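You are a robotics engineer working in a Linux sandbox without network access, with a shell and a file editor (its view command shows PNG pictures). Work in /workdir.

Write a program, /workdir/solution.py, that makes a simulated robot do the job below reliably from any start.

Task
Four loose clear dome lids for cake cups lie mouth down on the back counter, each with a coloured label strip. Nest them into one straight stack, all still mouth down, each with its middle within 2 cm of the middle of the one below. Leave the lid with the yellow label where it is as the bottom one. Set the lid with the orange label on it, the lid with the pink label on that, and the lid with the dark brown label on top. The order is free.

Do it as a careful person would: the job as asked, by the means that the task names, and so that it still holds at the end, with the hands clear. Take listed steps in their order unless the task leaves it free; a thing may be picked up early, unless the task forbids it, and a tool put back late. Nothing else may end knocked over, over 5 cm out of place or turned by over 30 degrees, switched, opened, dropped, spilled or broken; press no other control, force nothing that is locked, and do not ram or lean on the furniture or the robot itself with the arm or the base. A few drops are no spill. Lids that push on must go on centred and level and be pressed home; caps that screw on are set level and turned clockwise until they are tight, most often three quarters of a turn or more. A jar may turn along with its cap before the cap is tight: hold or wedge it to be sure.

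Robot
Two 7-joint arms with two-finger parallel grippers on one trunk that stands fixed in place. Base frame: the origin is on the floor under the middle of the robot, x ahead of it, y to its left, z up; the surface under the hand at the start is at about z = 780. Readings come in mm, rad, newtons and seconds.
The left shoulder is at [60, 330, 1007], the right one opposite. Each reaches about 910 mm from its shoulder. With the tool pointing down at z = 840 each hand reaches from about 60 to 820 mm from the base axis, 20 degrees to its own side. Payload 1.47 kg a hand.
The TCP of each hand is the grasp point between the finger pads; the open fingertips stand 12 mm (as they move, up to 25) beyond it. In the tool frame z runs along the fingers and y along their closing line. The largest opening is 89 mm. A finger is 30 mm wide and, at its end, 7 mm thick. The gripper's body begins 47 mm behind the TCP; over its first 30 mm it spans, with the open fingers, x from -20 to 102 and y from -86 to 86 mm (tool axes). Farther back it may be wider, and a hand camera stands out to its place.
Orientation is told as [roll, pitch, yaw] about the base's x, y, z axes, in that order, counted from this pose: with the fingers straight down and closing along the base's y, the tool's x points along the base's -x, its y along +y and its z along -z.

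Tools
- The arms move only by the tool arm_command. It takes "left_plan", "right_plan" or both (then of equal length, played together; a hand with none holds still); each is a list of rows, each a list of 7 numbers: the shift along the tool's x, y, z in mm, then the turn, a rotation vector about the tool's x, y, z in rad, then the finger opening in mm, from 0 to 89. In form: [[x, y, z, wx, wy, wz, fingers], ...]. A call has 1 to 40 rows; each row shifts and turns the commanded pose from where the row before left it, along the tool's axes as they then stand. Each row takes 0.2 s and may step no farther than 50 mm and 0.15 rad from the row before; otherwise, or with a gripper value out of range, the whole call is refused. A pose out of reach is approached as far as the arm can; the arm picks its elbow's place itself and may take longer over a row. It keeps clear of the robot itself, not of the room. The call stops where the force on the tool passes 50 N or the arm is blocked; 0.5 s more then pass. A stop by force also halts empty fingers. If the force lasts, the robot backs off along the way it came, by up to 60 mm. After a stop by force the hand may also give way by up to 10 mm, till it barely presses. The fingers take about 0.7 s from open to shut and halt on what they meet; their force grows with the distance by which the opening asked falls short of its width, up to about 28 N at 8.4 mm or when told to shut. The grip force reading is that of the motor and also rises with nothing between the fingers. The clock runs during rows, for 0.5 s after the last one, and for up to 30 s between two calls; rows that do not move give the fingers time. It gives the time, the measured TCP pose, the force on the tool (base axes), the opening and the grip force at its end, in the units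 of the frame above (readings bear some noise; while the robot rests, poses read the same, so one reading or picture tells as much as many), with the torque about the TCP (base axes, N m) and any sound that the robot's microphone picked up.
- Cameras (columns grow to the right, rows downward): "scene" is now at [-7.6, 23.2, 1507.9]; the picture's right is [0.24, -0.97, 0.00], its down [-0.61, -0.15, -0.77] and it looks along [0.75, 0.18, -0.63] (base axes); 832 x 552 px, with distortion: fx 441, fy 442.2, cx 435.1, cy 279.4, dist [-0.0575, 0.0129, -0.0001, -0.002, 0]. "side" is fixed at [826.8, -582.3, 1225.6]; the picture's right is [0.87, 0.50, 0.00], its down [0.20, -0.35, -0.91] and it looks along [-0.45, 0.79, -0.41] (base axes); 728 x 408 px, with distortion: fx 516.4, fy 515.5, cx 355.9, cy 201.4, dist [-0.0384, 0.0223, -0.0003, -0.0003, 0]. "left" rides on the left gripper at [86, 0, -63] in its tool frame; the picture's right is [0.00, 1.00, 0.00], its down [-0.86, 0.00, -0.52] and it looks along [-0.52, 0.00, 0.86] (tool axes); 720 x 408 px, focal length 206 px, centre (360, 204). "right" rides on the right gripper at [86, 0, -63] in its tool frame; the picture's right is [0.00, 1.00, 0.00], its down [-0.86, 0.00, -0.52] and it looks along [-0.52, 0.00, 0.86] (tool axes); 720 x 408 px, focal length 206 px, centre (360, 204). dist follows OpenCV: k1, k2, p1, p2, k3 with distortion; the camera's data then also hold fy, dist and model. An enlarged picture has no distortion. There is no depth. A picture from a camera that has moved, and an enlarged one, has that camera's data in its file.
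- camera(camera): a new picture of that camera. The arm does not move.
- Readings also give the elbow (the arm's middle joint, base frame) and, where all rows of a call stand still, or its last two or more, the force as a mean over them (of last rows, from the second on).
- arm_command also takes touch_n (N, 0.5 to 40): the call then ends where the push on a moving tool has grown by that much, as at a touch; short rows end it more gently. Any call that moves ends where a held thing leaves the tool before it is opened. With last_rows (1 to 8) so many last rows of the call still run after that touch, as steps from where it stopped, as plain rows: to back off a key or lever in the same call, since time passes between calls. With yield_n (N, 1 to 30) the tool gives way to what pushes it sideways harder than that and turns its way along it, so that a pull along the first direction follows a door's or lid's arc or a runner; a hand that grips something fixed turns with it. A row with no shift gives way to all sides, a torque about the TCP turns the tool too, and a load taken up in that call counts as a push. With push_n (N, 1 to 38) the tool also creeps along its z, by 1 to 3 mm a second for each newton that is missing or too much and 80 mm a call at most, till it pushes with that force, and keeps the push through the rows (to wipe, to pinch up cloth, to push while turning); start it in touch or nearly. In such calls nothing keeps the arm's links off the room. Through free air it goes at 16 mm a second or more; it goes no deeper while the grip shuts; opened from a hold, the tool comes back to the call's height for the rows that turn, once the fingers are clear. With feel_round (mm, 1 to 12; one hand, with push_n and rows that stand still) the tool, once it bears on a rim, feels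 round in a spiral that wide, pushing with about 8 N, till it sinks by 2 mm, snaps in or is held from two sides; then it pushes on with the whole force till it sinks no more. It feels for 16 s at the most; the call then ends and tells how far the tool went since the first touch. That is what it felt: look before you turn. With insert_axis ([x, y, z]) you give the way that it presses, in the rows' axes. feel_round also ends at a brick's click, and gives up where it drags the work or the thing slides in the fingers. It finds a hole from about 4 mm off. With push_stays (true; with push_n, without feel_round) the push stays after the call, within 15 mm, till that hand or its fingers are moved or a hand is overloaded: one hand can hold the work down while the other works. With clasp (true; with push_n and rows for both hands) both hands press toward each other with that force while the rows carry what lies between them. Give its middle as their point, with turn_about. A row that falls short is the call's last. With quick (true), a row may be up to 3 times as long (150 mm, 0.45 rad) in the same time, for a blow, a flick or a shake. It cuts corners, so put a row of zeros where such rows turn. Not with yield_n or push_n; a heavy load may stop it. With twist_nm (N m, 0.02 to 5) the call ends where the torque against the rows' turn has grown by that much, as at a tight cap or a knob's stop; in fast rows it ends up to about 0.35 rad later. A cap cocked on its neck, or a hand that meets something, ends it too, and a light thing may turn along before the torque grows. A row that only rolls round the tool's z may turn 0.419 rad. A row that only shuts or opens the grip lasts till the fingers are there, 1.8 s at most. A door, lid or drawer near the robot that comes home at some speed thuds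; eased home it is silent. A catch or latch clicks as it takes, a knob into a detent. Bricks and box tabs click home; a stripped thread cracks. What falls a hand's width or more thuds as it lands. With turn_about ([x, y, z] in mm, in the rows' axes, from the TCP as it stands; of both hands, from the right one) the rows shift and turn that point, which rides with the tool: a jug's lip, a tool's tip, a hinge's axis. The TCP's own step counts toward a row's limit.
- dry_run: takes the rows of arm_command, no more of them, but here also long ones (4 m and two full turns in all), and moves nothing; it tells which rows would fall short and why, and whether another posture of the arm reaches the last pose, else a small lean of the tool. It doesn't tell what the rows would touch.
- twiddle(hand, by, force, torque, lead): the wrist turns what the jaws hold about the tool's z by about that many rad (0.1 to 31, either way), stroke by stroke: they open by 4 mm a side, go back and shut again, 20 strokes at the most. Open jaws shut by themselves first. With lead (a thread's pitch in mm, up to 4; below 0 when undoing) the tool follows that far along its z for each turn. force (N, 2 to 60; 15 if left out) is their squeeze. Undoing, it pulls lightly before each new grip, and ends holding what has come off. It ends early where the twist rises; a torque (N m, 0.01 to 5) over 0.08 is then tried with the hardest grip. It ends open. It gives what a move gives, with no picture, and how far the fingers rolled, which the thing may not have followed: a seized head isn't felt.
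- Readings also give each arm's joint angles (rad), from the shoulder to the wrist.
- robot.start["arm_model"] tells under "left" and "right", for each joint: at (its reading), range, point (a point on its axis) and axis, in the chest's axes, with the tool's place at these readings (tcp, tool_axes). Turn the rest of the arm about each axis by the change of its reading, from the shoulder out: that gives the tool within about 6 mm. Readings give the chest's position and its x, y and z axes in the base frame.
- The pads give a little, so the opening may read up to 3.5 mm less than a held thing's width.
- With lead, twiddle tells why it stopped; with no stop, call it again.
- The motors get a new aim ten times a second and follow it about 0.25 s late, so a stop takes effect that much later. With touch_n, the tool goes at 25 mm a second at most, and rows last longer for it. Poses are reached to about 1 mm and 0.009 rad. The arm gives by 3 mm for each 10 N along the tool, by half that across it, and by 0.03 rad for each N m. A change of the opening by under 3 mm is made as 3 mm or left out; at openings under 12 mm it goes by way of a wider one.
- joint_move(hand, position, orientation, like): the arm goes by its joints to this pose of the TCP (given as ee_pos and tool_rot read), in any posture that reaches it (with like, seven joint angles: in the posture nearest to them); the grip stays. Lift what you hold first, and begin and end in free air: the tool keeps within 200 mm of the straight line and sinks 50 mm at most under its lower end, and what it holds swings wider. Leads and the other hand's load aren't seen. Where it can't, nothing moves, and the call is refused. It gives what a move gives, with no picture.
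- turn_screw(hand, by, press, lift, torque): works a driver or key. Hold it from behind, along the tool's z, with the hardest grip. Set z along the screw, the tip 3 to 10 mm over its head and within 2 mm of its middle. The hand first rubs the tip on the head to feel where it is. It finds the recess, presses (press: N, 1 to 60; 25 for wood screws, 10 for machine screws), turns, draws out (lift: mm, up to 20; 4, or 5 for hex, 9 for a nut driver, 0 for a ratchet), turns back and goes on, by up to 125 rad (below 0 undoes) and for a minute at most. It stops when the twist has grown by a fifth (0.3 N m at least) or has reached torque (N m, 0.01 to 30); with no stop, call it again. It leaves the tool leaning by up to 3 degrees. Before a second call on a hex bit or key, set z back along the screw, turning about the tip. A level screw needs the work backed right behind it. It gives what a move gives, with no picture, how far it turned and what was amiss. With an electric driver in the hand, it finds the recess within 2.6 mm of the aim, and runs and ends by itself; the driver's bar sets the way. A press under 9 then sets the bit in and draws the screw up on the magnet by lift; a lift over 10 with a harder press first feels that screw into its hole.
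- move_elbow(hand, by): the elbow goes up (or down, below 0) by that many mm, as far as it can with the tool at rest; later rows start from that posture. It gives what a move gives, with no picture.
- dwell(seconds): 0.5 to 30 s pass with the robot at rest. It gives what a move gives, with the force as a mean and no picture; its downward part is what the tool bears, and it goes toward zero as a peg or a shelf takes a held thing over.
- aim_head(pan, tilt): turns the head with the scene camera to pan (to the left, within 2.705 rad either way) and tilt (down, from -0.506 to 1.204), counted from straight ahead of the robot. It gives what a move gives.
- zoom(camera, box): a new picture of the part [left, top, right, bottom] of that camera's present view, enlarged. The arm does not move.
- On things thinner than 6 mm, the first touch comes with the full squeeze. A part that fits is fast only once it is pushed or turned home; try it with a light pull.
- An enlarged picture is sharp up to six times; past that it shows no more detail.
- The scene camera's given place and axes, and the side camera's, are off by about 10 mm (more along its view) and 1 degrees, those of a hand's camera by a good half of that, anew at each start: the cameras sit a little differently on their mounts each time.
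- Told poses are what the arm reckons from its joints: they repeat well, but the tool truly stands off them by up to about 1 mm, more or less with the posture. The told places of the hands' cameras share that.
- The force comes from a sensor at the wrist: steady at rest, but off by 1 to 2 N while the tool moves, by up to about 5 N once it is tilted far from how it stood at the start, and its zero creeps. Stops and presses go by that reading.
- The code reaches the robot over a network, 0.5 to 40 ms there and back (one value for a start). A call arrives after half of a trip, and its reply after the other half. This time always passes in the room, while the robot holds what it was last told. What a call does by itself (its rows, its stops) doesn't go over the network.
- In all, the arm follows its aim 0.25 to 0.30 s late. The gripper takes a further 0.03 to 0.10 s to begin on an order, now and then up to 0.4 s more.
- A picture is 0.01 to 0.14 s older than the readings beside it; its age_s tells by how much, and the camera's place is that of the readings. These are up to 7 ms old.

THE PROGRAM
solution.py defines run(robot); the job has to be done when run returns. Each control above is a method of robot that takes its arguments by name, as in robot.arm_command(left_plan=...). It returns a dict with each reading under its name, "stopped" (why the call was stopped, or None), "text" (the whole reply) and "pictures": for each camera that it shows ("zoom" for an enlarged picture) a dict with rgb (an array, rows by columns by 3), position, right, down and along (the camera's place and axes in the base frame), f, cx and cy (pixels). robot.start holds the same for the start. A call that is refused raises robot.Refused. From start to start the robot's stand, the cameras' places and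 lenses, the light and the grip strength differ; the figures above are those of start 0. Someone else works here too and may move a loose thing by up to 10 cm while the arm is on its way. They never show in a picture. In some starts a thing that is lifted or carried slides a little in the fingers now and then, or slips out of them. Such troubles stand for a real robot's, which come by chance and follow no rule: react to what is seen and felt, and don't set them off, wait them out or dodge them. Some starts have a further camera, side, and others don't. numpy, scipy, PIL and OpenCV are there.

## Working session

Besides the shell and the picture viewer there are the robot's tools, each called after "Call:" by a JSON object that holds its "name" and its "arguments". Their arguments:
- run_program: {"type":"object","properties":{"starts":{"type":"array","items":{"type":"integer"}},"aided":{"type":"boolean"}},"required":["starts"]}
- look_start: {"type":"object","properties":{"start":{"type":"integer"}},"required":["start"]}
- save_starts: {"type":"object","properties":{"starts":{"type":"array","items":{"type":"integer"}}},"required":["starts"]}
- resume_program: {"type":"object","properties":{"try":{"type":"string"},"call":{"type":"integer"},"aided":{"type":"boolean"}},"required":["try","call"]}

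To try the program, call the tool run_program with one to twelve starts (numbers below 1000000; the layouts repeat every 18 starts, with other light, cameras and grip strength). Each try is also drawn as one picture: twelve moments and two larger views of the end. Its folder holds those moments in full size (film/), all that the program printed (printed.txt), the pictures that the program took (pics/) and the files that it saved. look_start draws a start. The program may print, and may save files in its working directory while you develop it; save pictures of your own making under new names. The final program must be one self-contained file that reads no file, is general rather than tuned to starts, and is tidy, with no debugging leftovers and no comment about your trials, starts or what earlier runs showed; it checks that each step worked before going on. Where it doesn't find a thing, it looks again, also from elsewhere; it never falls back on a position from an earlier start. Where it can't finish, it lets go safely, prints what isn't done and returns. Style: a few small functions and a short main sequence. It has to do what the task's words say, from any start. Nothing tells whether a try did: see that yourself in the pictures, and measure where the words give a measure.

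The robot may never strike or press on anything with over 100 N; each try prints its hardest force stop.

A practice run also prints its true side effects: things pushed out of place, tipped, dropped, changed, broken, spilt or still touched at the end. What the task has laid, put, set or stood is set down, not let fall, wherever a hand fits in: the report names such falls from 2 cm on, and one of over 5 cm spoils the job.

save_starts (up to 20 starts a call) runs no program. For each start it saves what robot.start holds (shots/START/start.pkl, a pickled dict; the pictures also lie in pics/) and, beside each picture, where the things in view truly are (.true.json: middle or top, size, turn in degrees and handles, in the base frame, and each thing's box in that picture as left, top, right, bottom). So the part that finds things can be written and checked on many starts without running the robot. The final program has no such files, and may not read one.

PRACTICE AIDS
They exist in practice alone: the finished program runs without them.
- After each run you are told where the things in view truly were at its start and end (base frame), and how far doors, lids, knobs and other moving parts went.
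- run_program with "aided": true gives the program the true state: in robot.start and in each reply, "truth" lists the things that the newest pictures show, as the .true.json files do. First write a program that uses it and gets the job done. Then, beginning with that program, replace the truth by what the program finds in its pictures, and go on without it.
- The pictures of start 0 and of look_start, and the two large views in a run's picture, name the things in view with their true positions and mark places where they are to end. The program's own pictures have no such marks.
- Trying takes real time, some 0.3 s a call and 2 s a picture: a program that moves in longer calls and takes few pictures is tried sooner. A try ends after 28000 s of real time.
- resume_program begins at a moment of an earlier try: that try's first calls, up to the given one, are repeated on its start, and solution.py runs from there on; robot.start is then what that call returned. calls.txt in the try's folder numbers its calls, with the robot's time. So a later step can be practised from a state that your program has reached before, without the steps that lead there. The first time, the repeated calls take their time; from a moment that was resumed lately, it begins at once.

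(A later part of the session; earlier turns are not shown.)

Call:
{"name": "run_program", "arguments": {"starts": [4,5,6,7,8,9,10,11,12,13,14,15], "aided": true}}

```text
start 4: the program ran to its end; ended at 99 s after 89 calls; force stops 0; side effects: none; picture: runs/012_start4/film.png
truly, at the start (base frame, mm): carrot dome lid middle [460.0, 219.0, 798.0], turned -85.0 degrees; confetti dome lid middle [477.0, 20.0, 798.0], turned -85.0 degrees; strawberries and cream dome lid middle [493.0, -180.0, 798.0], turned -85.0 degrees; smores dome lid middle [618.0, 132.0, 798.0], turned -85.0 degrees; dotted jumbo gift mug middle [809.0, 238.0, 948.0], turned -120.0 degrees; top back counter drawer middle [540.0, 357.0, 674.0], slid to 0.0 (shut 0.0, open 475.0)
truly, at the end (base frame, mm): carrot dome lid middle [476.0, 20.0, 812.0], turned -85.0 degrees; confetti dome lid middle [476.0, 20.0, 798.0], turned -85.0 degrees; strawberries and cream dome lid middle [476.0, 20.0, 825.0], turned -85.0 degrees; smores dome lid middle [476.0, 20.0, 839.0], turned -85.0 degrees; top back counter drawer middle [540.0, 357.0, 674.0], slid to 0.0 (shut 0.0, open 475.0); teacher gift box middle [723.0, -543.0, 842.0], turned -85.0 degrees; wide gift box middle [515.0, 770.0, 945.0], turned -81.0 degrees; dotted jumbo gift mug middle [811.0, 403.0, 948.0], turned -70.0 degrees
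truly, parts that move: top back counter drawer slides from 0 (shut) to 475 (open) mm: 0 at the start, 0 to 0 on the way, 0 at the end; upper middle back counter drawer slides from 0 (shut) to 475 (open) mm: 0 at the start, 0 to 0 on the way, 0 at the end; lower middle back counter drawer slides from 0 (shut) to 475 (open) mm: 0 at the start, 0 to 0 on the way, 0 at the end; left gift cupboard door turns from 0 (shut) to 94 (open) degrees: 0 at the start, 0 to 0 on the way, 0 at the end

start 5: the program ran to its end; ended at 77 s after 64 calls; force stops 0; side effects: none; picture: runs/012_start5/film.png
truly, at the start (base frame, mm): carrot dome lid middle [545.0, 216.0, 798.0], turned -90.0 degrees; confetti dome lid middle [544.0, 16.0, 798.0], turned -90.0 degrees; strawberries and cream dome lid middle [543.0, -184.0, 798.0], turned -90.0 degrees; smores dome lid middle [695.0, 116.0, 798.0], turned -90.0 degrees; top back counter drawer middle [636.0, 347.0, 674.0], slid to 0.0 (shut 0.0, open 475.0)
truly, at the end (base frame, mm): carrot dome lid middle [539.0, 38.0, 817.0], turned -98.0 degrees; confetti dome lid middle [545.0, 18.0, 798.0], turned -90.0 degrees; strawberries and cream dome lid middle [543.0, -184.0, 798.0], turned -90.0 degrees; smores dome lid middle [695.0, 116.0, 798.0], turned -90.0 degrees; top back counter drawer middle [636.0, 347.0, 674.0], slid to 0.0 (shut 0.0, open 475.0); teacher gift box middle [742.0, -566.0, 842.0], turned -90.0 degrees
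truly, parts that move: top back counter drawer slides from 0 (shut) to 475 (open) mm: 0 at the start, 0 to 0 on the way, 0 at the end; upper middle back counter drawer slides from 0 (shut) to 475 (open) mm: 0 at the start, 0 to 0 on the way, 0 at the end; lower middle back counter drawer slides from 0 (shut) to 475 (open) mm: 0 at the start, 0 to 0 on the way, 0 at the end
the left hand's move ended early: stopped in row 2 (left hand): the held thing left the tool; the commanded pose is now the measured one
the left hand's move ended early: stopped in row 6 (left hand): the held thing left the tool; the commanded pose is now the measured one
the orange lid is not firmly in the fingers

start 6: the program ran to its end; ended at 103 s after 89 calls; force stops 0; side effects: none; picture: runs/012_start6/film.png
truly, at the start (base frame, mm): carrot dome lid middle [553.0, 274.0, 798.0], turned -88.0 degrees; confetti dome lid middle [559.0, 74.0, 798.0], turned -88.0 degrees; strawberries and cream dome lid middle [565.0, -126.0, 798.0], turned -88.0 degrees; smores dome lid middle [706.0, 178.0, 798.0], turned -88.0 degrees; top back counter drawer middle [639.0, 407.0, 674.0], slid to 0.0 (shut 0.0, open 475.0); dotted jumbo gift mug middle [902.0, 274.0, 948.0], turned -123.0 degrees
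truly, at the end (base frame, mm): carrot dome lid middle [558.0, 74.0, 812.0], turned -88.0 degrees; confetti dome lid middle [558.0, 74.0, 798.0], turned -88.0 degrees; strawberries and cream dome lid middle [558.0, 74.0, 825.0], turned -88.0 degrees; smores dome lid middle [558.0, 74.0, 839.0], turned -88.0 degrees; top back counter drawer middle [639.0, 407.0, 674.0], slid to 0.0 (shut 0.0, open 475.0); teacher gift box middle [776.0, -501.0, 842.0], turned -88.0 degrees
truly, parts that move: top back counter drawer slides from 0 (shut) to 475 (open) mm: 0 at the start, 0 to 0 on the way, 0 at the end; upper middle back counter drawer slides from 0 (shut) to 475 (open) mm: 0 at the start, 0 to 0 on the way, 0 at the end; lower middle back counter drawer slides from 0 (shut) to 475 (open) mm: 0 at the start, 0 to 0 on the way, 0 at the end; left gift cupboard door turns from 0 (shut) to 94 (open) degrees: 0 at the start, 0 to 0 on the way, 0 at the end

start 7: the program ran to its end; ended at 97 s after 89 calls; force stops 0; side effects: none; picture: runs/012_start7/film.png
truly, at the start (base frame, mm): carrot dome lid middle [472.0, 223.0, 798.0], turned -85.0 degrees; confetti dome lid middle [491.0, 23.0, 798.0], turned -85.0 degrees; strawberries and cream dome lid middle [510.0, -176.0, 798.0], turned -85.0 degrees; smores dome lid middle [631.0, 137.0, 798.0], turned -85.0 degrees; top back counter drawer middle [550.0, 361.0, 674.0], slid to 0.0 (shut 0.0, open 475.0); dotted jumbo gift mug middle [821.0, 245.0, 948.0], turned -120.0 degrees
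truly, at the end (base frame, mm): carrot dome lid middle [491.0, 23.0, 812.0], turned -85.0 degrees; confetti dome lid middle [491.0, 23.0, 798.0], turned -85.0 degrees; strawberries and cream dome lid middle [491.0, 23.0, 825.0], turned -85.0 degrees; smores dome lid middle [491.0, 23.0, 839.0], turned -85.0 degrees; top back counter drawer middle [550.0, 361.0, 674.0], slid to 0.0 (shut 0.0, open 475.0); teacher gift box middle [744.0, -536.0, 842.0], turned -85.0 degrees; wide gift box middle [521.0, 774.0, 945.0], turned -81.0 degrees; dotted jumbo gift mug middle [821.0, 411.0, 948.0], turned -70.0 degrees
truly, parts that move: top back counter drawer slides from 0 (shut) to 475 (open) mm: 0 at the start, 0 to 0 on the way, 0 at the end; upper middle back counter drawer slides from 0 (shut) to 475 (open) mm: 0 at the start, 0 to 0 on the way, 0 at the end; lower middle back counter drawer slides from 0 (shut) to 475 (open) mm: 0 at the start, 0 to 0 on the way, 0 at the end; left gift cupboard door turns from 0 (shut) to 94 (open) degrees: 0 at the start, 0 to 0 on the way, 0 at the end

start 8: the program ran to its end; ended at 99 s after 89 calls; force stops 0; side effects: none; picture: runs/012_start8/film.png
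truly, at the start (base frame, mm): carrot dome lid middle [492.0, 242.0, 798.0], turned -89.0 degrees; confetti dome lid middle [497.0, 42.0, 798.0], turned -89.0 degrees; strawberries and cream dome lid middle [501.0, -158.0, 798.0], turned -89.0 degrees; smores dome lid middle [645.0, 146.0, 798.0], turned -89.0 degrees; dotted jumbo gift mug middle [870.0, -255.0, 948.0], turned -69.0 degrees
truly, at the end (base frame, mm): carrot dome lid middle [495.0, 42.0, 812.0], turned -89.0 degrees; confetti dome lid middle [495.0, 42.0, 798.0], turned -89.0 degrees; strawberries and cream dome lid middle [495.0, 42.0, 825.0], turned -89.0 degrees; smores dome lid middle [495.0, 42.0, 839.0], turned -89.0 degrees; top back counter drawer middle [580.0, 375.0, 674.0], slid to 0.0 (shut 0.0, open 475.0); teacher gift box middle [709.0, -534.0, 842.0], turned -89.0 degrees
truly, parts that move: top back counter drawer slides from 0 (shut) to 475 (open) mm: 0 at the start, 0 to 0 on the way, 0 at the end; upper middle back counter drawer slides from 0 (shut) to 475 (open) mm: 0 at the start, 0 to 0 on the way, 0 at the end; lower middle back counter drawer slides from 0 (shut) to 475 (open) mm: 0 at the start, 0 to 0 on the way, 0 at the end; left gift cupboard door turns from 0 (shut) to 94 (open) degrees: 0 at the start, 0 to 0 on the way, 0 at the end

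start 9: the program ran to its end; ended at 124 s after 106 calls; force stops 0; side effects: none; picture: runs/012_start9/film.png
truly, at the start (base frame, mm): carrot dome lid middle [491.0, 185.0, 798.0], turned -90.0 degrees; confetti dome lid middle [490.0, -15.0, 798.0], turned -90.0 degrees; strawberries and cream dome lid middle [489.0, -215.0, 798.0], turned -90.0 degrees; smores dome lid middle [640.0, 84.0, 798.0], turned -90.0 degrees; dotted jumbo gift mug middle [840.0, 173.0, 948.0], turned -125.0 degrees; top back counter drawer middle [582.0, 315.0, 674.0], slid to 0.0 (shut 0.0, open 475.0); dotted jumbo gift mug middle [855.0, -322.0, 948.0], turned -70.0 degrees; dotted jumbo gift mug middle [846.0, -68.0, 948.0], turned -100.0 degrees
truly, at the end (base frame, mm): carrot dome lid middle [490.0, -15.0, 812.0], turned -90.0 degrees; confetti dome lid middle [490.0, -15.0, 798.0], turned -90.0 degrees; strawberries and cream dome lid middle [490.0, -15.0, 825.0], turned -90.0 degrees; smores dome lid middle [490.0, -15.0, 839.0], turned -90.0 degrees; top back counter drawer middle [582.0, 315.0, 674.0], slid to 0.0 (shut 0.0, open 475.0); teacher gift box middle [687.0, -598.0, 842.0], turned -90.0 degrees; wide gift box middle [593.0, 729.0, 945.0], turned -86.0 degrees
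truly, parts that move: top back counter drawer slides from 0 (shut) to 475 (open) mm: 0 at the start, 0 to 0 on the way, 0 at the end; upper middle back counter drawer slides from 0 (shut) to 475 (open) mm: 0 at the start, 0 to 0 on the way, 0 at the end; lower middle back counter drawer slides from 0 (shut) to 475 (open) mm: 0 at the start, 0 to 0 on the way, 0 at the end; left gift cupboard door turns from 0 (shut) to 94 (open) degrees: 0 at the start, 0 to 0 on the way, 0 at the end
the left hand's move ended early: stopped in row 2 (left hand): the held thing left the tool; the commanded pose is now the measured one

start 10: the program ran to its end; ended at 149 s after 126 calls; force stops 1, the hardest at 50 N; side effects: none; picture: runs/012_start10/film.png
truly, at the start (base frame, mm): carrot dome lid middle [490.0, 282.0, 798.0], turned -85.0 degrees; confetti dome lid middle [507.0, 83.0, 798.0], turned -85.0 degrees; strawberries and cream dome lid middle [525.0, -116.0, 798.0], turned -85.0 degrees; smores dome lid middle [648.0, 195.0, 798.0], turned -85.0 degrees; top back counter drawer middle [569.0, 420.0, 674.0], slid to 0.0 (shut 0.0, open 475.0); dotted jumbo gift mug middle [839.0, 302.0, 948.0], turned -120.0 degrees
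truly, at the end (base frame, mm): carrot dome lid middle [507.0, 83.0, 812.0], turned -85.0 degrees; confetti dome lid middle [507.0, 83.0, 798.0], turned -85.0 degrees; strawberries and cream dome lid middle [507.0, 83.0, 825.0], turned -85.0 degrees; smores dome lid middle [507.0, 83.0, 839.0], turned -85.0 degrees; top back counter drawer middle [569.0, 420.0, 674.0], slid to 0.0 (shut 0.0, open 475.0); teacher gift box middle [757.0, -479.0, 842.0], turned -85.0 degrees
truly, parts that move: top back counter drawer slides from 0 (shut) to 475 (open) mm: 0 at the start, 0 to 0 on the way, 0 at the end; upper middle back counter drawer slides from 0 (shut) to 475 (open) mm: 0 at the start, 0 to 0 on the way, 0 at the end; lower middle back counter drawer slides from 0 (shut) to 475 (open) mm: 0 at the start, 0 to 0 on the way, 0 at the end; left gift cupboard door turns from 0 (shut) to 94 (open) degrees: 0 at the start, 0 to 0 on the way, 0 at the end
the right hand's move ended early: stopped in row 4 (right hand): the held thing left the tool; the commanded pose is now the measured one
the left hand's move ended early: stopped in row 2 (left hand): the held thing left the tool; the commanded pose is now the measured one

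start 11: the program ran to its end; ended at 78 s after 68 calls; force stops 0; side effects: cup confetti/cap was pushed out of place; picture: runs/012_start11/film.png
truly, at the start (base frame, mm): carrot dome lid middle [509.0, 238.0, 798.0], turned -87.0 degrees; confetti dome lid middle [519.0, 38.0, 798.0], turned -87.0 degrees; strawberries and cream dome lid middle [530.0, -161.0, 798.0], turned -87.0 degrees; smores dome lid middle [664.0, 146.0, 798.0], turned -87.0 degrees; dotted jumbo gift mug middle [878.0, 6.0, 948.0], turned -97.0 degrees
truly, at the end (base frame, mm): carrot dome lid middle [555.0, 26.0, 817.0], turned -80.0 degrees; confetti dome lid middle [572.0, 39.0, 798.0], turned -57.0 degrees; strawberries and cream dome lid middle [530.0, -161.0, 798.0], turned -87.0 degrees; smores dome lid middle [664.0, 146.0, 798.0], turned -87.0 degrees; top back counter drawer middle [593.0, 373.0, 674.0], slid to 0.0 (shut 0.0, open 475.0); teacher gift box middle [749.0, -532.0, 842.0], turned -87.0 degrees
truly, parts that move: top back counter drawer slides from 0 (shut) to 475 (open) mm: 0 at the start, 0 to 0 on the way, 0 at the end; upper middle back counter drawer slides from 0 (shut) to 475 (open) mm: 0 at the start, 0 to 0 on the way, 0 at the end; lower middle back counter drawer slides from 0 (shut) to 475 (open) mm: 0 at the start, 0 to 0 on the way, 0 at the end
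the left hand's move ended early: None
the orange lid is not firmly in the fingers
the orange lid is not firmly in the fingers

start 12: the program ran to its end; ended at 97 s after 89 calls; force stops 0; side effects: none; picture: runs/012_start12/film.png
truly, at the start (base frame, mm): carrot dome lid middle [506.0, 224.0, 798.0], turned -88.0 degrees; confetti dome lid middle [514.0, 24.0, 798.0], turned -88.0 degrees; strawberries and cream dome lid middle [523.0, -175.0, 798.0], turned -88.0 degrees; smores dome lid middle [660.0, 131.0, 798.0], turned -88.0 degrees
truly, at the end (base frame, mm): carrot dome lid middle [514.0, 24.0, 812.0], turned -88.0 degrees; confetti dome lid middle [514.0, 24.0, 798.0], turned -88.0 degrees; strawberries and cream dome lid middle [514.0, 24.0, 825.0], turned -88.0 degrees; smores dome lid middle [514.0, 24.0, 839.0], turned -88.0 degrees; top back counter drawer middle [591.0, 359.0, 674.0], slid to 0.0 (shut 0.0, open 475.0); teacher gift box middle [738.0, -548.0, 842.0], turned -88.0 degrees; wide gift box middle [583.0, 772.0, 945.0], turned -84.0 degrees
truly, parts that move: top back counter drawer slides from 0 (shut) to 475 (open) mm: 0 at the start, 0 to 0 on the way, 0 at the end; upper middle back counter drawer slides from 0 (shut) to 475 (open) mm: 0 at the start, 0 to 0 on the way, 0 at the end; lower middle back counter drawer slides from 0 (shut) to 475 (open) mm: 0 at the start, 0 to 0 on the way, 0 at the end; left gift cupboard door turns from 0 (shut) to 94 (open) degrees: 0 at the start, 0 to 0 on the way, 0 at the end

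start 13: the program ran to its end; ended at 101 s after 89 calls; force stops 0; side effects: none; picture: runs/012_start13/film.png
truly, at the start (base frame, mm): carrot dome lid middle [511.0, 234.0, 798.0], turned -91.0 degrees; confetti dome lid middle [508.0, 34.0, 798.0], turned -91.0 degrees; strawberries and cream dome lid middle [505.0, -165.0, 798.0], turned -91.0 degrees; smores dome lid middle [660.0, 132.0, 798.0], turned -91.0 degrees; top back counter drawer middle [603.0, 364.0, 674.0], slid to 0.0 (shut 0.0, open 475.0); dotted jumbo gift mug middle [860.0, 219.0, 948.0], turned -126.0 degrees; dotted jumbo gift mug middle [878.0, 384.0, 948.0], turned -76.0 degrees
truly, at the end (base frame, mm): carrot dome lid middle [508.0, 35.0, 812.0], turned -91.0 degrees; confetti dome lid middle [508.0, 35.0, 798.0], turned -91.0 degrees; strawberries and cream dome lid middle [508.0, 35.0, 825.0], turned -91.0 degrees; smores dome lid middle [508.0, 35.0, 839.0], turned -91.0 degrees; teacher gift box middle [700.0, -550.0, 842.0], turned -91.0 degrees; top back counter drawer middle [603.0, 364.0, 674.0], slid to 0.0 (shut 0.0, open 475.0)
truly, parts that move: top back counter drawer slides from 0 (shut) to 475 (open) mm: 0 at the start, 0 to 0 on the way, 0 at the end; upper middle back counter drawer slides from 0 (shut) to 475 (open) mm: 0 at the start, 0 to 0 on the way, 0 at the end; lower middle back counter drawer slides from 0 (shut) to 475 (open) mm: 0 at the start, 0 to 0 on the way, 0 at the end; left gift cupboard door turns from 0 (shut) to 94 (open) degrees: 0 at the start, 0 to 0 on the way, 0 at the end

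start 14: the program ran to its end; ended at 121 s after 108 calls; force stops 0; side effects: none; picture: runs/012_start14/film.png
truly, at the start (base frame, mm): carrot dome lid middle [538.0, 207.0, 798.0], turned -90.0 degrees; confetti dome lid middle [537.0, 7.0, 798.0], turned -90.0 degrees; strawberries and cream dome lid middle [536.0, -193.0, 798.0], turned -90.0 degrees; smores dome lid middle [688.0, 107.0, 798.0], turned -90.0 degrees
truly, at the end (base frame, mm): carrot dome lid middle [536.0, 8.0, 812.0], turned -91.0 degrees; confetti dome lid middle [536.0, 8.0, 798.0], turned -91.0 degrees; strawberries and cream dome lid middle [536.0, 8.0, 825.0], turned -91.0 degrees; smores dome lid middle [536.0, 8.0, 839.0], turned -91.0 degrees; top back counter drawer middle [629.0, 338.0, 674.0], slid to 0.0 (shut 0.0, open 475.0); teacher gift box middle [734.0, -575.0, 842.0], turned -90.0 degrees
truly, parts that move: top back counter drawer slides from 0 (shut) to 475 (open) mm: 0 at the start, 0 to 0 on the way, 0 at the end; upper middle back counter drawer slides from 0 (shut) to 475 (open) mm: 0 at the start, 0 to 0 on the way, 0 at the end; lower middle back counter drawer slides from 0 (shut) to 475 (open) mm: 0 at the start, 0 to 0 on the way, 0 at the end; left gift cupboard door turns from 0 (shut) to 94 (open) degrees: 0 at the start, 0 to 0 on the way, 0 at the end
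the right hand's move ended early: stopped in row 3 (right hand): the held thing left the tool; the commanded pose is now the measured one

start 15: the program ran to its end; ended at 103 s after 89 calls; force stops 0; side effects: none; picture: runs/012_start15/film.png
truly, at the start (base frame, mm): carrot dome lid middle [564.0, 161.0, 798.0], turned -97.0 degrees; confetti dome lid middle [540.0, -37.0, 798.0], turned -97.0 degrees; strawberries and cream dome lid middle [517.0, -236.0, 798.0], turned -97.0 degrees; smores dome lid middle [701.0, 44.0, 798.0], turned -97.0 degrees; dotted jumbo gift mug middle [889.0, -129.0, 948.0], turned -107.0 degrees
truly, at the end (base frame, mm): carrot dome lid middle [540.0, -38.0, 812.0], turned -97.0 degrees; confetti dome lid middle [540.0, -37.0, 798.0], turned -97.0 degrees; strawberries and cream dome lid middle [540.0, -38.0, 825.0], turned -97.0 degrees; smores dome lid middle [540.0, -38.0, 839.0], turned -97.0 degrees; teacher gift box middle [672.0, -638.0, 842.0], turned -97.0 degrees
truly, parts that move: top back counter drawer slides from 0 (shut) to 475 (open) mm: 0 at the start, 0 to 0 on the way, 0 at the end; upper middle back counter drawer slides from 0 (shut) to 475 (open) mm: 0 at the start, 0 to 0 on the way, 0 at the end; lower middle back counter drawer slides from 0 (shut) to 475 (open) mm: 0 at the start, 0 to 0 on the way, 0 at the end; left gift cupboard door turns from 0 (shut) to 94 (open) degrees: 0 at the start, 0 to 0 on the way, 0 at the end
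```

```bash
cd /workdir && for s in 5 11; do echo == $s; sed -n 1,200p runs/012_start$s/log.txt | grep -v -E "aim_head|zoom" | cut -c1-250 | sed 's/; the commanded pose is now the measured one//; s/J\[[^]]*\]//' | head -70; done
```

```text
== 5
1 t2.2 joint l [380.3, 399.0, 1000.1] op88.9 gf0.0 Fz0.2    
2 t4.3 joint r [380.3, -399.0, 1000.0] op88.9 gf0.0 Fz0.0    
   FIND yellow [534.5  13.  781.3] yaw 0 m 0.98 ERR [-9.5 -3.   1.3] 0.31
   FIND orange [533.4 215.8 781.1] yaw 1 m 0.94 ERR [-11.6  -0.2   1.1] 0.28
7 t9.8 joint l [530.1, 101.5, 950.1] op88.9 gf0.1 Fz-0.2    
8 t11.6 arm_c l [481.0, 128.1, 899.7] op78.0 gf0.2 Fz-0.3    
   CAL left [  9.8   1.6 -10.2]
10 t13.7 arm_c l [531.9, 215.2, 900.0] op78.0 gf0.0 Fz-0.3    
11 t14.4 arm_c l [533.0, 216.3, 862.5] op78.0 gf0.0 Fz-0.8    
   FIND orange [545.9 216.7 778.7] yaw 0 m 0.95 ERR [ 0.9  0.7 -1.3] 0.27
13 t15.5 arm_c l [546.9, 216.2, 850.1] op78.0 gf0.1 Fz0.1    
14 t17.1 arm_c l [546.7, 216.3, 849.9] op40.2 gf0.1 Fz0.2    
15 t19.2 arm_c l [546.5, 216.4, 840.9] op40.2 gf0.0 Fz0.4  stopped in row 8 (left hand): TOUCH  
16 t20.1 arm_c l [546.9, 216.2, 843.9] op40.2 gf0.1 Fz-0.3    
17 t21.3 arm_c l [546.9, 216.2, 843.9] op78.0 gf0.0 Fz-0.1    
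18 t22.3 arm_c l [545.7, 217.8, 834.7] op78.0 gf0.1 Fz0.4    
19 t23.7 arm_c l [545.8, 217.7, 836.2] op49.5 gf21.9 Fz3.3    orange:(546, 218, 780, 0, 0)
20 t24.4 arm_c l [545.0, 218.1, 844.5] op51.1 gf0.0 Fz-0.3  stopped in row 2 (left hand): the held thing left the tool  
21 t25.5 arm_c l [544.9, 218.1, 844.5] op78.0 gf0.1 Fz0.0    
the left hand's move ended early: stopped in row 2 (left hand): the held thing left the tool
22 t27.4 arm_c l [544.6, 218.5, 950.4] op78.0 gf0.1 Fz-0.2    
23 t29.2 joint l [379.3, 399.8, 999.8] op78.0 gf0.0 Fz-0.3    
   FIND orange [533.3 216.5 781.3] yaw 0 m 0.96 ERR [-12.7  -1.5   1.3] 0.24
26 t33.1 joint l [529.9, 100.1, 950.2] op78.0 gf0.0 Fz0.2    
   CAL left [  9.8   1.6 -10.2]
27 t34.5 arm_c l [533.4, 216.3, 899.2] op78.0 gf0.1 Fz-0.8    
28 t35.2 arm_c l [533.0, 217.3, 862.5] op78.0 gf0.0 Fz-0.3    
   FIND orange [545.9 218.1 777.9] yaw 0 m 0.96 ERR [-0.1  0.1 -2.1] 0.29
30 t36.4 arm_c l [546.7, 216.9, 849.2] op78.0 gf0.1 Fz0.1    
31 t37.5 arm_c l [546.4, 217.5, 848.8] op40.2 gf0.0 Fz-0.1    
32 t39.7 arm_c l [546.8, 217.6, 840.7] op40.2 gf0.0 Fz0.3  stopped in row 8 (left hand): TOUCH  
33 t40.4 arm_c l [546.7, 217.4, 844.1] op40.2 gf0.0 Fz-0.3    
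34 t41.6 arm_c l [546.7, 217.4, 844.1] op78.0 gf0.1 Fz0.0    
35 t42.6 arm_c l [545.5, 217.9, 834.1] op78.0 gf0.1 Fz-0.2    
36 t44.7 arm_c l [545.8, 217.5, 835.9] op52.3 gf4.0 Fz2.8    
37 t45.7 arm_c l [545.2, 217.8, 849.1] op52.3 gf3.5 Fz-0.3    orange:(545, 218, 794, 0, 1)
   FIND orange [545.6 216.8 793.5] yaw -2 m 0.94 ERR [ 0.6 -1.2 -0.5] 0.22
39 t47.1 arm_c l [545.7, 217.9, 881.3] op52.3 gf3.9 Fz-0.2    orange:(546, 218, 826, 0, 1)
40 t48.5 arm_c l [534.9, 128.3, 880.0] op52.3 gf3.5 Fz-0.3    orange:(535, 129, 825, 0, 1)
   FIND yellow [544.9  16.6 780.8] yaw -1 m 0.96 ERR [0.9 0.6 0.8] 0.18
   FIND orange [534.8 126.9 824.2] yaw -2 m 0.94 ERR [ 0.8 -1.1 -0.8] 0.25
43 t50.5 arm_c l [542.6, 29.8, 880.4] op50.7 gf0.0 Fz0.0  stopped in row 6 (left hand): the held thing left the tool  orange:(538, 37, 799, -7, 23)
44 t51.7 arm_c l [542.7, 29.7, 880.6] op77.6 gf0.0 Fz-0.1    
the left hand's move ended early: stopped in row 6 (left hand): the held thing left the tool
45 t53.1 arm_c l [542.8, 30.2, 949.7] op77.6 gf0.1 Fz0.1    
46 t55.8 joint l [381.2, 399.2, 999.8] op77.6 gf0.0 Fz-0.2    
   FIND orange [530.8  55.7 781.5] yaw 27 m 0.82 ERR [ -7.2  19.7 -17.5] 0.26
   CHEAT
49 t59.8 joint l [530.6, 101.1, 950.7] op77.6 gf0.1 Fz-0.3    
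   CAL left [  9.8   1.6 -10.2]
50 t61.1 arm_c l [537.4, 35.3, 899.7] op77.6 gf0.0 Fz-0.3    
51 t62.7 arm_c l [537.9, 35.4, 875.8] op77.6 gf0.1 Fz0.0    
   FIND orange [537.3  58.2 785.8] yaw 27 m 0.8 ERR [ -0.7  22.2 -13.2] 0.25
   CHEAT
53 t63.8 arm_c l [538.3, 36.1, 870.2] op77.6 gf0.1 Fz-0.1    
54 t65.1 arm_c l [538.3, 36.1, 870.2] op39.8 gf0.1 Fz0.3    
55 t66.8 arm_c l [538.3, 36.0, 865.6] op39.8 gf0.7 Fz0.4  stopped in row 5 (left hand): TOUCH  
56 t67.5 arm_c l [538.1, 35.8, 868.1] op39.8 gf0.0 Fz-0.4    
57 t68.7 arm_c l [538.0, 35.7, 868.4] op77.6 gf0.0 Fz-0.1    
58 t69.7 arm_c l [537.8, 35.8, 859.7] op77.6 gf0.0 Fz0.0    
59 t71.1 arm_c l [538.2, 36.0, 860.8] op50.7 gf0.7 Fz1.2    orange:(539, 39, 799, -8, 22)
60 t72.0 arm_c l [537.6, 36.6, 875.0] op50.3 gf0.1 Fz-0.2    yellow:(545, 18, 780, 0, 0)
   FIND orange None (539.0, 38.0, 799.0, -8.0, 23)
   CHEAT
62 t73.3 arm_c l [537.8, 36.5, 875.1] op77.6 gf0.1 Fz-0.1    
the orange lid is not firmly in the fingers
63 t74.7 arm_c l [537.7, 36.1, 949.4] op77.6 gf0.0 Fz-0.5    
64 t76.8 joint l [380.3, 399.9, 1000.1] op77.6 gf0.1 Fz-0.2    
== 11
1 t1.7 joint l [379.7, 400.9, 999.9] op88.8 gf0.1 Fz0.2    
2 t3.5 joint r [379.6, -400.4, 999.7] op88.8 gf0.1 Fz0.1    
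   FIND yellow [517.2  52.1 777.1] yaw 1 m 0.85 ERR [-1.8 14.1 -2.9] 0.29
   FIND orange [507.7 247.9 778.7] yaw 2 m 0.9 ERR [-1.3  9.9 -1.3] 0.36
7 t9.1 joint l [530.1, 100.3, 950.0] op88.8 gf0.1 Fz0.0    
8 t10.9 arm_c l [480.4, 129.8, 900.6] op78.0 gf0.1 Fz0.1    
   CAL left [0.2 0.2 2.8]
10 t12.3 arm_c l [507.2, 247.6, 899.9] op78.0 gf0.1 Fz0.4    
11 t13.1 arm_c l [508.7, 247.9, 861.6] op78.0 gf0.1 Fz0.0    
   FIND orange [510.3 238.1 779.8] yaw 4 m 0.97 ERR [ 1.3  0.1 -0.2] 0.26
13 t14.3 arm_c l [510.1, 237.9, 851.3] op78.0 gf0.0 Fz0.3    
14 t15.5 arm_c l [509.2, 238.1, 851.4] op40.0 gf0.1 Fz0.2    
15 t17.8 arm_c l [509.2, 237.7, 840.9] op40.0 gf0.1 Fz0.1  stopped in row 9 (left hand): TOUCH  
16 t19.4 arm_c l [508.5, 238.9, 844.2] op40.0 gf0.1 Fz0.2    
17 t20.6 arm_c l [508.5, 238.8, 843.2] op78.0 gf0.0 Fz0.2    
18 t21.6 arm_c l [511.0, 237.7, 835.2] op78.0 gf0.2 Fz0.1    
19 t23.1 arm_c l [511.3, 238.1, 836.4] op52.0 gf5.5 Fz3.0    
20 t24.1 arm_c l [510.9, 238.0, 851.2] op52.0 gf5.3 Fz0.1    orange:(509, 239, 795, 3, 0)
   FIND orange [510.4 238.4 795. ] yaw 4 m 0.97 ERR [ 1.4 -0.6 -0. ] 0.28
22 t25.4 arm_c l [511.1, 238.0, 879.2] op52.0 gf4.3 Fz0.0    orange:(509, 239, 824, 3, 0)
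23 t26.6 arm_c l [516.5, 167.5, 881.2] op52.0 gf4.3 Fz-0.2    orange:(515, 168, 825, 3, 0)
   FIND yellow [521.8  37.4 780.2] yaw 2 m 0.95 ERR [ 2.8 -0.6  0.2] 0.19
   FIND orange [515.7 167.6 825.6] yaw 4 m 0.97 ERR [ 0.7 -0.4 -0.4] 0.28
26 t29.1 arm_c l [522.3, 35.9, 879.8] op52.0 gf4.8 Fz0.2    orange:(521, 37, 824, 2, 0)
27 t30.2 arm_c l [523.1, 38.1, 863.7] op52.0 gf4.2 Fz0.3    orange:(521, 39, 808, 3, 0)
28 t32.6 arm_c l [522.9, 37.3, 858.4] op54.9 gf16.6 Fz5.2  stopped in row 6 (left hand): TOUCH  orange:(524, 38, 803, 5, 8) yellow:(527, 42, 781, 7, 0)
29 t34.6 arm_c l [524.5, 33.9, 862.5] op78.0 gf0.0 Fz0.4    orange:(555, 29, 801, 17, 23) yellow:(569, 48, 780, 37, 0)
30 t35.5 arm_c l [519.8, 42.1, 870.3] op78.0 gf0.0 Fz0.1    
the left hand's move ended early: None
31 t36.9 arm_c l [520.2, 41.5, 949.5] op78.0 gf0.1 Fz-0.2    
32 t38.8 joint l [379.8, 400.1, 999.7] op78.0 gf0.1 Fz0.7    
   FIND orange [558.8  24.7 776.6] yaw -16 m 0.8 ERR [  3.8  -4.3 -24.4] 0.29
35 t42.1 joint l [529.9, 99.2, 949.8] op78.0 gf0.2 Fz0.3    
   CAL left [0.2 0.2 2.8]
36 t43.3 arm_c l [558.4, 25.4, 900.0] op78.0 gf0.1 Fz0.4    
37 t44.1 arm_c l [558.7, 24.9, 875.6] op78.0 gf0.0 Fz0.4    
   FIND orange [566.3   4.5 765.3] yaw -17 m 0.71 ERR [ 11.3 -24.5 -35.7] 0.22
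   CHEAT
39 t45.1 arm_c l [555.8, 29.0, 872.7] op78.0 gf0.2 Fz0.3    
40 t46.3 arm_c l [555.7, 29.0, 872.7] op40.0 gf0.1 Fz0.2    
41 t47.9 arm_c l [555.7, 29.0, 866.9] op40.0 gf0.1 Fz-0.1  stopped in row 6 (left hand): TOUCH  orange:(555, 29, 799, 13, 23) yellow:(571, 42, 780, 34, 0)
42 t48.7 arm_c l [555.1, 29.0, 870.2] op40.0 gf0.1 Fz0.2    
43 t49.9 arm_c l [555.0, 29.2, 870.3] op78.0 gf0.1 Fz0.3    
44 t50.9 arm_c l [555.1, 29.5, 860.0] op78.0 gf0.0 Fz0.1    
45 t52.1 arm_c l [555.2, 28.9, 860.2] op50.8 gf0.2 Fz0.2    orange:(555, 27, 799, 10, 23) yellow:(572, 39, 780, 33, 0)
46 t53.0 arm_c l [555.1, 29.1, 875.6] op50.8 gf0.2 Fz0.0    
   FIND orange None (555.0, 27.0, 799.0, 10.0, 23)
   CHEAT
48 t54.5 arm_c l [555.1, 28.7, 875.6] op78.0 gf0.0 Fz0.0    
the orange lid is not firmly in the fingers
49 t55.9 arm_c l [555.1, 29.4, 949.3] op78.0 gf0.1 Fz-0.1    
50 t58.0 joint l [379.9, 400.0, 999.4] op78.0 gf0.2 Fz0.1    
   FIND orange [559.3  26.4 774.3] yaw -16 m 0.75 ERR [  4.3  -0.6 -24.7] 0.28
53 t61.4 joint l [530.1, 98.8, 949.8] op78.0 gf0.0 Fz0.1    
   CAL left [0.2 0.2 2.8]
54 t62.5 arm_c l [559.6, 27.1, 900.3] op78.0 gf0.1 Fz0.6    
55 t63.3 arm_c l [559.3, 27.1, 876.6] op78.0 gf0.2 Fz0.7    
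   FIND orange [568.6   7.9 756.2] yaw -16 m 0.8 ERR [ 13.6 -19.1 -42.8] 0.18
   CHEAT
57 t64.3 arm_c l [554.6, 26.7, 869.2] op78.0 gf0.1 Fz0.0    
58 t65.5 arm_c l [555.0, 27.2, 869.2] op40.0 gf0.0 Fz0.2    
59 t66.8 arm_c l [554.8, 26.6, 866.7] op40.0 gf0.1 Fz0.5  stopped in row 4 (left hand): TOUCH  
60 t67.7 arm_c l [554.5, 26.7, 869.8] op40.0 gf0.1 Fz0.2    
61 t68.9 arm_c l [554.5, 26.7, 869.9] op78.0 gf0.1 Fz0.1    
62 t69.8 arm_c l [555.8, 26.6, 861.2] op78.0 gf0.0 Fz0.4    
63 t70.8 arm_c l [555.7, 26.6, 861.1] op50.8 gf0.1 Fz0.2    
64 t71.8 arm_c l [555.0, 26.9, 876.1] op50.8 gf0.0 Fz0.1    
   FIND orange None (555.0, 26.0, 799.0, 10.0, 23)
   CHEAT
66 t73.4 arm_c l [555.2, 27.1, 876.3] op78.0 gf0.2 Fz0.0    
```

```bash
cd /workdir && for s in 9 10 14; do echo == $s; grep -B7 -A3 -E "left the tool|limit at" runs/012_start$s/log.txt | grep -v -E "aim_head|zoom" | cut -c1-290 | sed 's/; the commanded pose is now the measured one//; s/J\[[^]]*\]//' ; done; grep -B1 CHEAT runs/012*/log.txt | grep FIND | cut -c1-140
```

```text
== 9
69 t75.8 arm_c l [641.6, 84.2, 850.1] op77.5 gf0.0 Fz-0.5    
70 t77.0 arm_c l [641.6, 84.2, 850.0] op39.7 gf0.0 Fz-0.3    
71 t79.3 arm_c l [641.6, 83.6, 841.4] op39.7 gf0.0 Fz-0.1  stopped in row 9 (left hand): TOUCH  
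72 t80.0 arm_c l [641.6, 83.8, 844.8] op39.7 gf0.1 Fz-0.4    
73 t81.2 arm_c l [641.6, 83.8, 844.8] op77.5 gf0.0 Fz-0.3    
74 t82.1 arm_c l [640.8, 84.2, 834.9] op77.5 gf0.1 Fz-0.2    
75 t83.8 arm_c l [640.4, 84.5, 836.4] op52.4 gf6.1 Fz2.2    
76 t85.5 arm_c l [640.4, 84.2, 850.2] op50.8 gf0.0 Fz-0.6  stopped in row 2 (left hand): the held thing left the tool  brown:(638, 86, 780, 0, 0)
77 t86.6 arm_c l [640.4, 84.2, 850.2] op77.5 gf0.0 Fz-0.3    
the left hand's move ended early: stopped in row 2 (left hand): the held thing left the tool
78 t88.3 arm_c l [640.6, 84.2, 950.2] op77.5 gf0.1 Fz-0.3    
79 t90.5 joint l [379.5, 400.4, 1000.2] op77.5 gf0.0 Fz-0.6    
== 10
46 t52.5 arm_c r [525.3, -117.1, 844.4] op77.9 gf0.1 Fz0.0    
47 t53.5 arm_c r [525.5, -116.0, 833.9] op77.9 gf0.1 Fz0.1    
48 t55.1 arm_c r [525.9, -115.6, 835.9] op52.4 gf3.8 Fz4.7    
49 t56.1 arm_c r [525.3, -116.1, 849.2] op52.4 gf4.8 Fz-0.2    pink:(524, -116, 794, 5, 1)
   FIND pink [ 525.4 -115.9  792.3] yaw 6 m 0.98 ERR [ 1.4  0.1 -1.7] 0.32
51 t58.5 arm_c r [525.9, -115.8, 894.1] op52.1 gf1.4 Fz0.0    pink:(525, -116, 838, 5, 0)
52 t59.9 arm_c r [504.6, -31.7, 894.1] op50.9 gf0.2 Fz-0.1  stopped in row 4 (right hand): the held thing left the tool  pink:(512, -61, 780, 0, 0)
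53 t61.1 arm_c r [504.4, -31.7, 894.0] op77.9 gf0.0 Fz0.0    
the right hand's move ended early: stopped in row 4 (right hand): the held thing left the tool
54 t62.3 arm_c r [504.4, -31.7, 949.5] op77.9 gf0.1 Fz0.0    
55 t64.2 joint r [380.5, -400.8, 1000.0] op77.9 gf0.1 Fz-0.1    
--
   FIND pink [511.4 -60.  779.2] yaw 1 m 0.97 ERR [-0.6  1.  -0.8] 0.29
62 t72.5 arm_c l [510.5, -59.7, 849.5] op78.3 gf0.1 Fz0.1    
63 t73.7 arm_c l [511.5, -59.9, 849.5] op40.3 gf0.1 Fz-0.1    
64 t75.7 arm_c l [510.8, -60.2, 840.8] op40.3 gf0.1 Fz0.1  stopped in row 7 (left hand): TOUCH  
65 t76.5 arm_c l [511.1, -60.0, 844.3] op40.3 gf0.1 Fz-0.1    
66 t77.7 arm_c l [511.0, -60.1, 844.2] op78.3 gf0.0 Fz-0.1    
67 t78.7 arm_c l [511.2, -60.2, 834.3] op78.3 gf0.1 Fz0.0    
68 t79.6 arm_c l [511.3, -60.5, 835.9] op52.8 gf12.8 Fz1.5  stopped in row 1 (left hand): the force on the tool passed its limit at 50 N (the readings are from after the stop)  
69 t81.1 arm_c l [511.1, -60.4, 850.2] op51.3 gf0.0 Fz-0.3  stopped in row 2 (left hand): the held thing left the tool  
70 t82.0 arm_c l [511.1, -60.4, 850.2] op78.3 gf0.1 Fz-0.2    
the left hand's move ended early: stopped in row 2 (left hand): the held thing left the tool
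71 t83.6 arm_c l [510.8, -60.2, 949.9] op78.3 gf0.0 Fz-0.5    
72 t85.9 joint l [379.9, 399.9, 1000.2] op78.3 gf0.0 Fz0.1    
== 14
45 t50.7 arm_c r [535.8, -193.5, 844.0] op40.0 gf0.1 Fz-0.3    
46 t51.9 arm_c r [535.6, -193.4, 844.1] op78.0 gf0.0 Fz-0.1    
47 t52.8 arm_c r [535.4, -192.6, 834.6] op78.0 gf0.0 Fz0.0    
48 t54.0 arm_c r [535.4, -192.7, 836.1] op53.2 gf4.7 Fz2.2    
49 t54.9 arm_c r [535.5, -192.7, 849.9] op52.8 gf3.7 Fz-0.4    pink:(536, -193, 794, -1, 0)
   FIND pink [ 535.5 -193.2  794.4] yaw -1 m 0.98 ERR [-0.5 -0.2  0.4] 0.31
51 t56.4 arm_c r [535.5, -193.7, 893.8] op50.8 gf0.0 Fz-0.3  stopped in row 3 (right hand): the held thing left the tool  pink:(533, -190, 780, -1, 0)
52 t57.7 arm_c r [535.5, -193.7, 893.8] op78.0 gf0.1 Fz-0.3    
the right hand's move ended early: stopped in row 3 (right hand): the held thing left the tool
53 t58.9 arm_c r [535.1, -193.8, 950.3] op78.0 gf0.1 Fz-0.2    
54 t61.3 joint r [379.9, -399.8, 999.7] op78.0 gf0.1 Fz0.1    
runs/012_start11/log.txt-   FIND orange [566.3   4.5 765.3] yaw -17 m 0.71 ERR [ 11.3 -24.5 -35.7] 0.22
runs/012_start11/log.txt-   FIND orange None (555.0, 27.0, 799.0, 10.0, 23)
runs/012_start11/log.txt-   FIND orange [568.6   7.9 756.2] yaw -16 m 0.8 ERR [ 13.6 -19.1 -42.8] 0.18
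runs/012_start11/log.txt-   FIND orange None (555.0, 26.0, 799.0, 10.0, 23)
runs/012_start13/log.txt-   FIND yellow [527.3  47.4 782.7] yaw -1 m 0.97 ERR [19.3 13.4  2.7] 0.28
runs/012_start13/log.txt-   FIND orange [530.2 252.  783.1] yaw 0 m 0.96 ERR [19.2 18.   3.1] 0.29
runs/012_start13/log.txt-   FIND pink [ 524.3 -155.2  782.5] yaw -1 m 0.95 ERR [19.3  9.8  2.5] 0.27
runs/012_start13/log.txt-   FIND brown [685.4 148.9 778.7] yaw -1 m 0.84 ERR [25.4 16.9 -1.3] 0.3
runs/012_start5/log.txt-   FIND orange [530.8  55.7 781.5] yaw 27 m 0.82 ERR [ -7.2  19.7 -17.5] 0.26
runs/012_start5/log.txt-   FIND orange [537.3  58.2 785.8] yaw 27 m 0.8 ERR [ -0.7  22.2 -13.2] 0.25
runs/012_start5/log.txt-   FIND orange None (539.0, 38.0, 799.0, -8.0, 23)
runs/012_start7/log.txt-   FIND brown [655.8 127.5 778.7] yaw 4 m 0.84 ERR [24.8 -9.5 -1.3] 0.3
```

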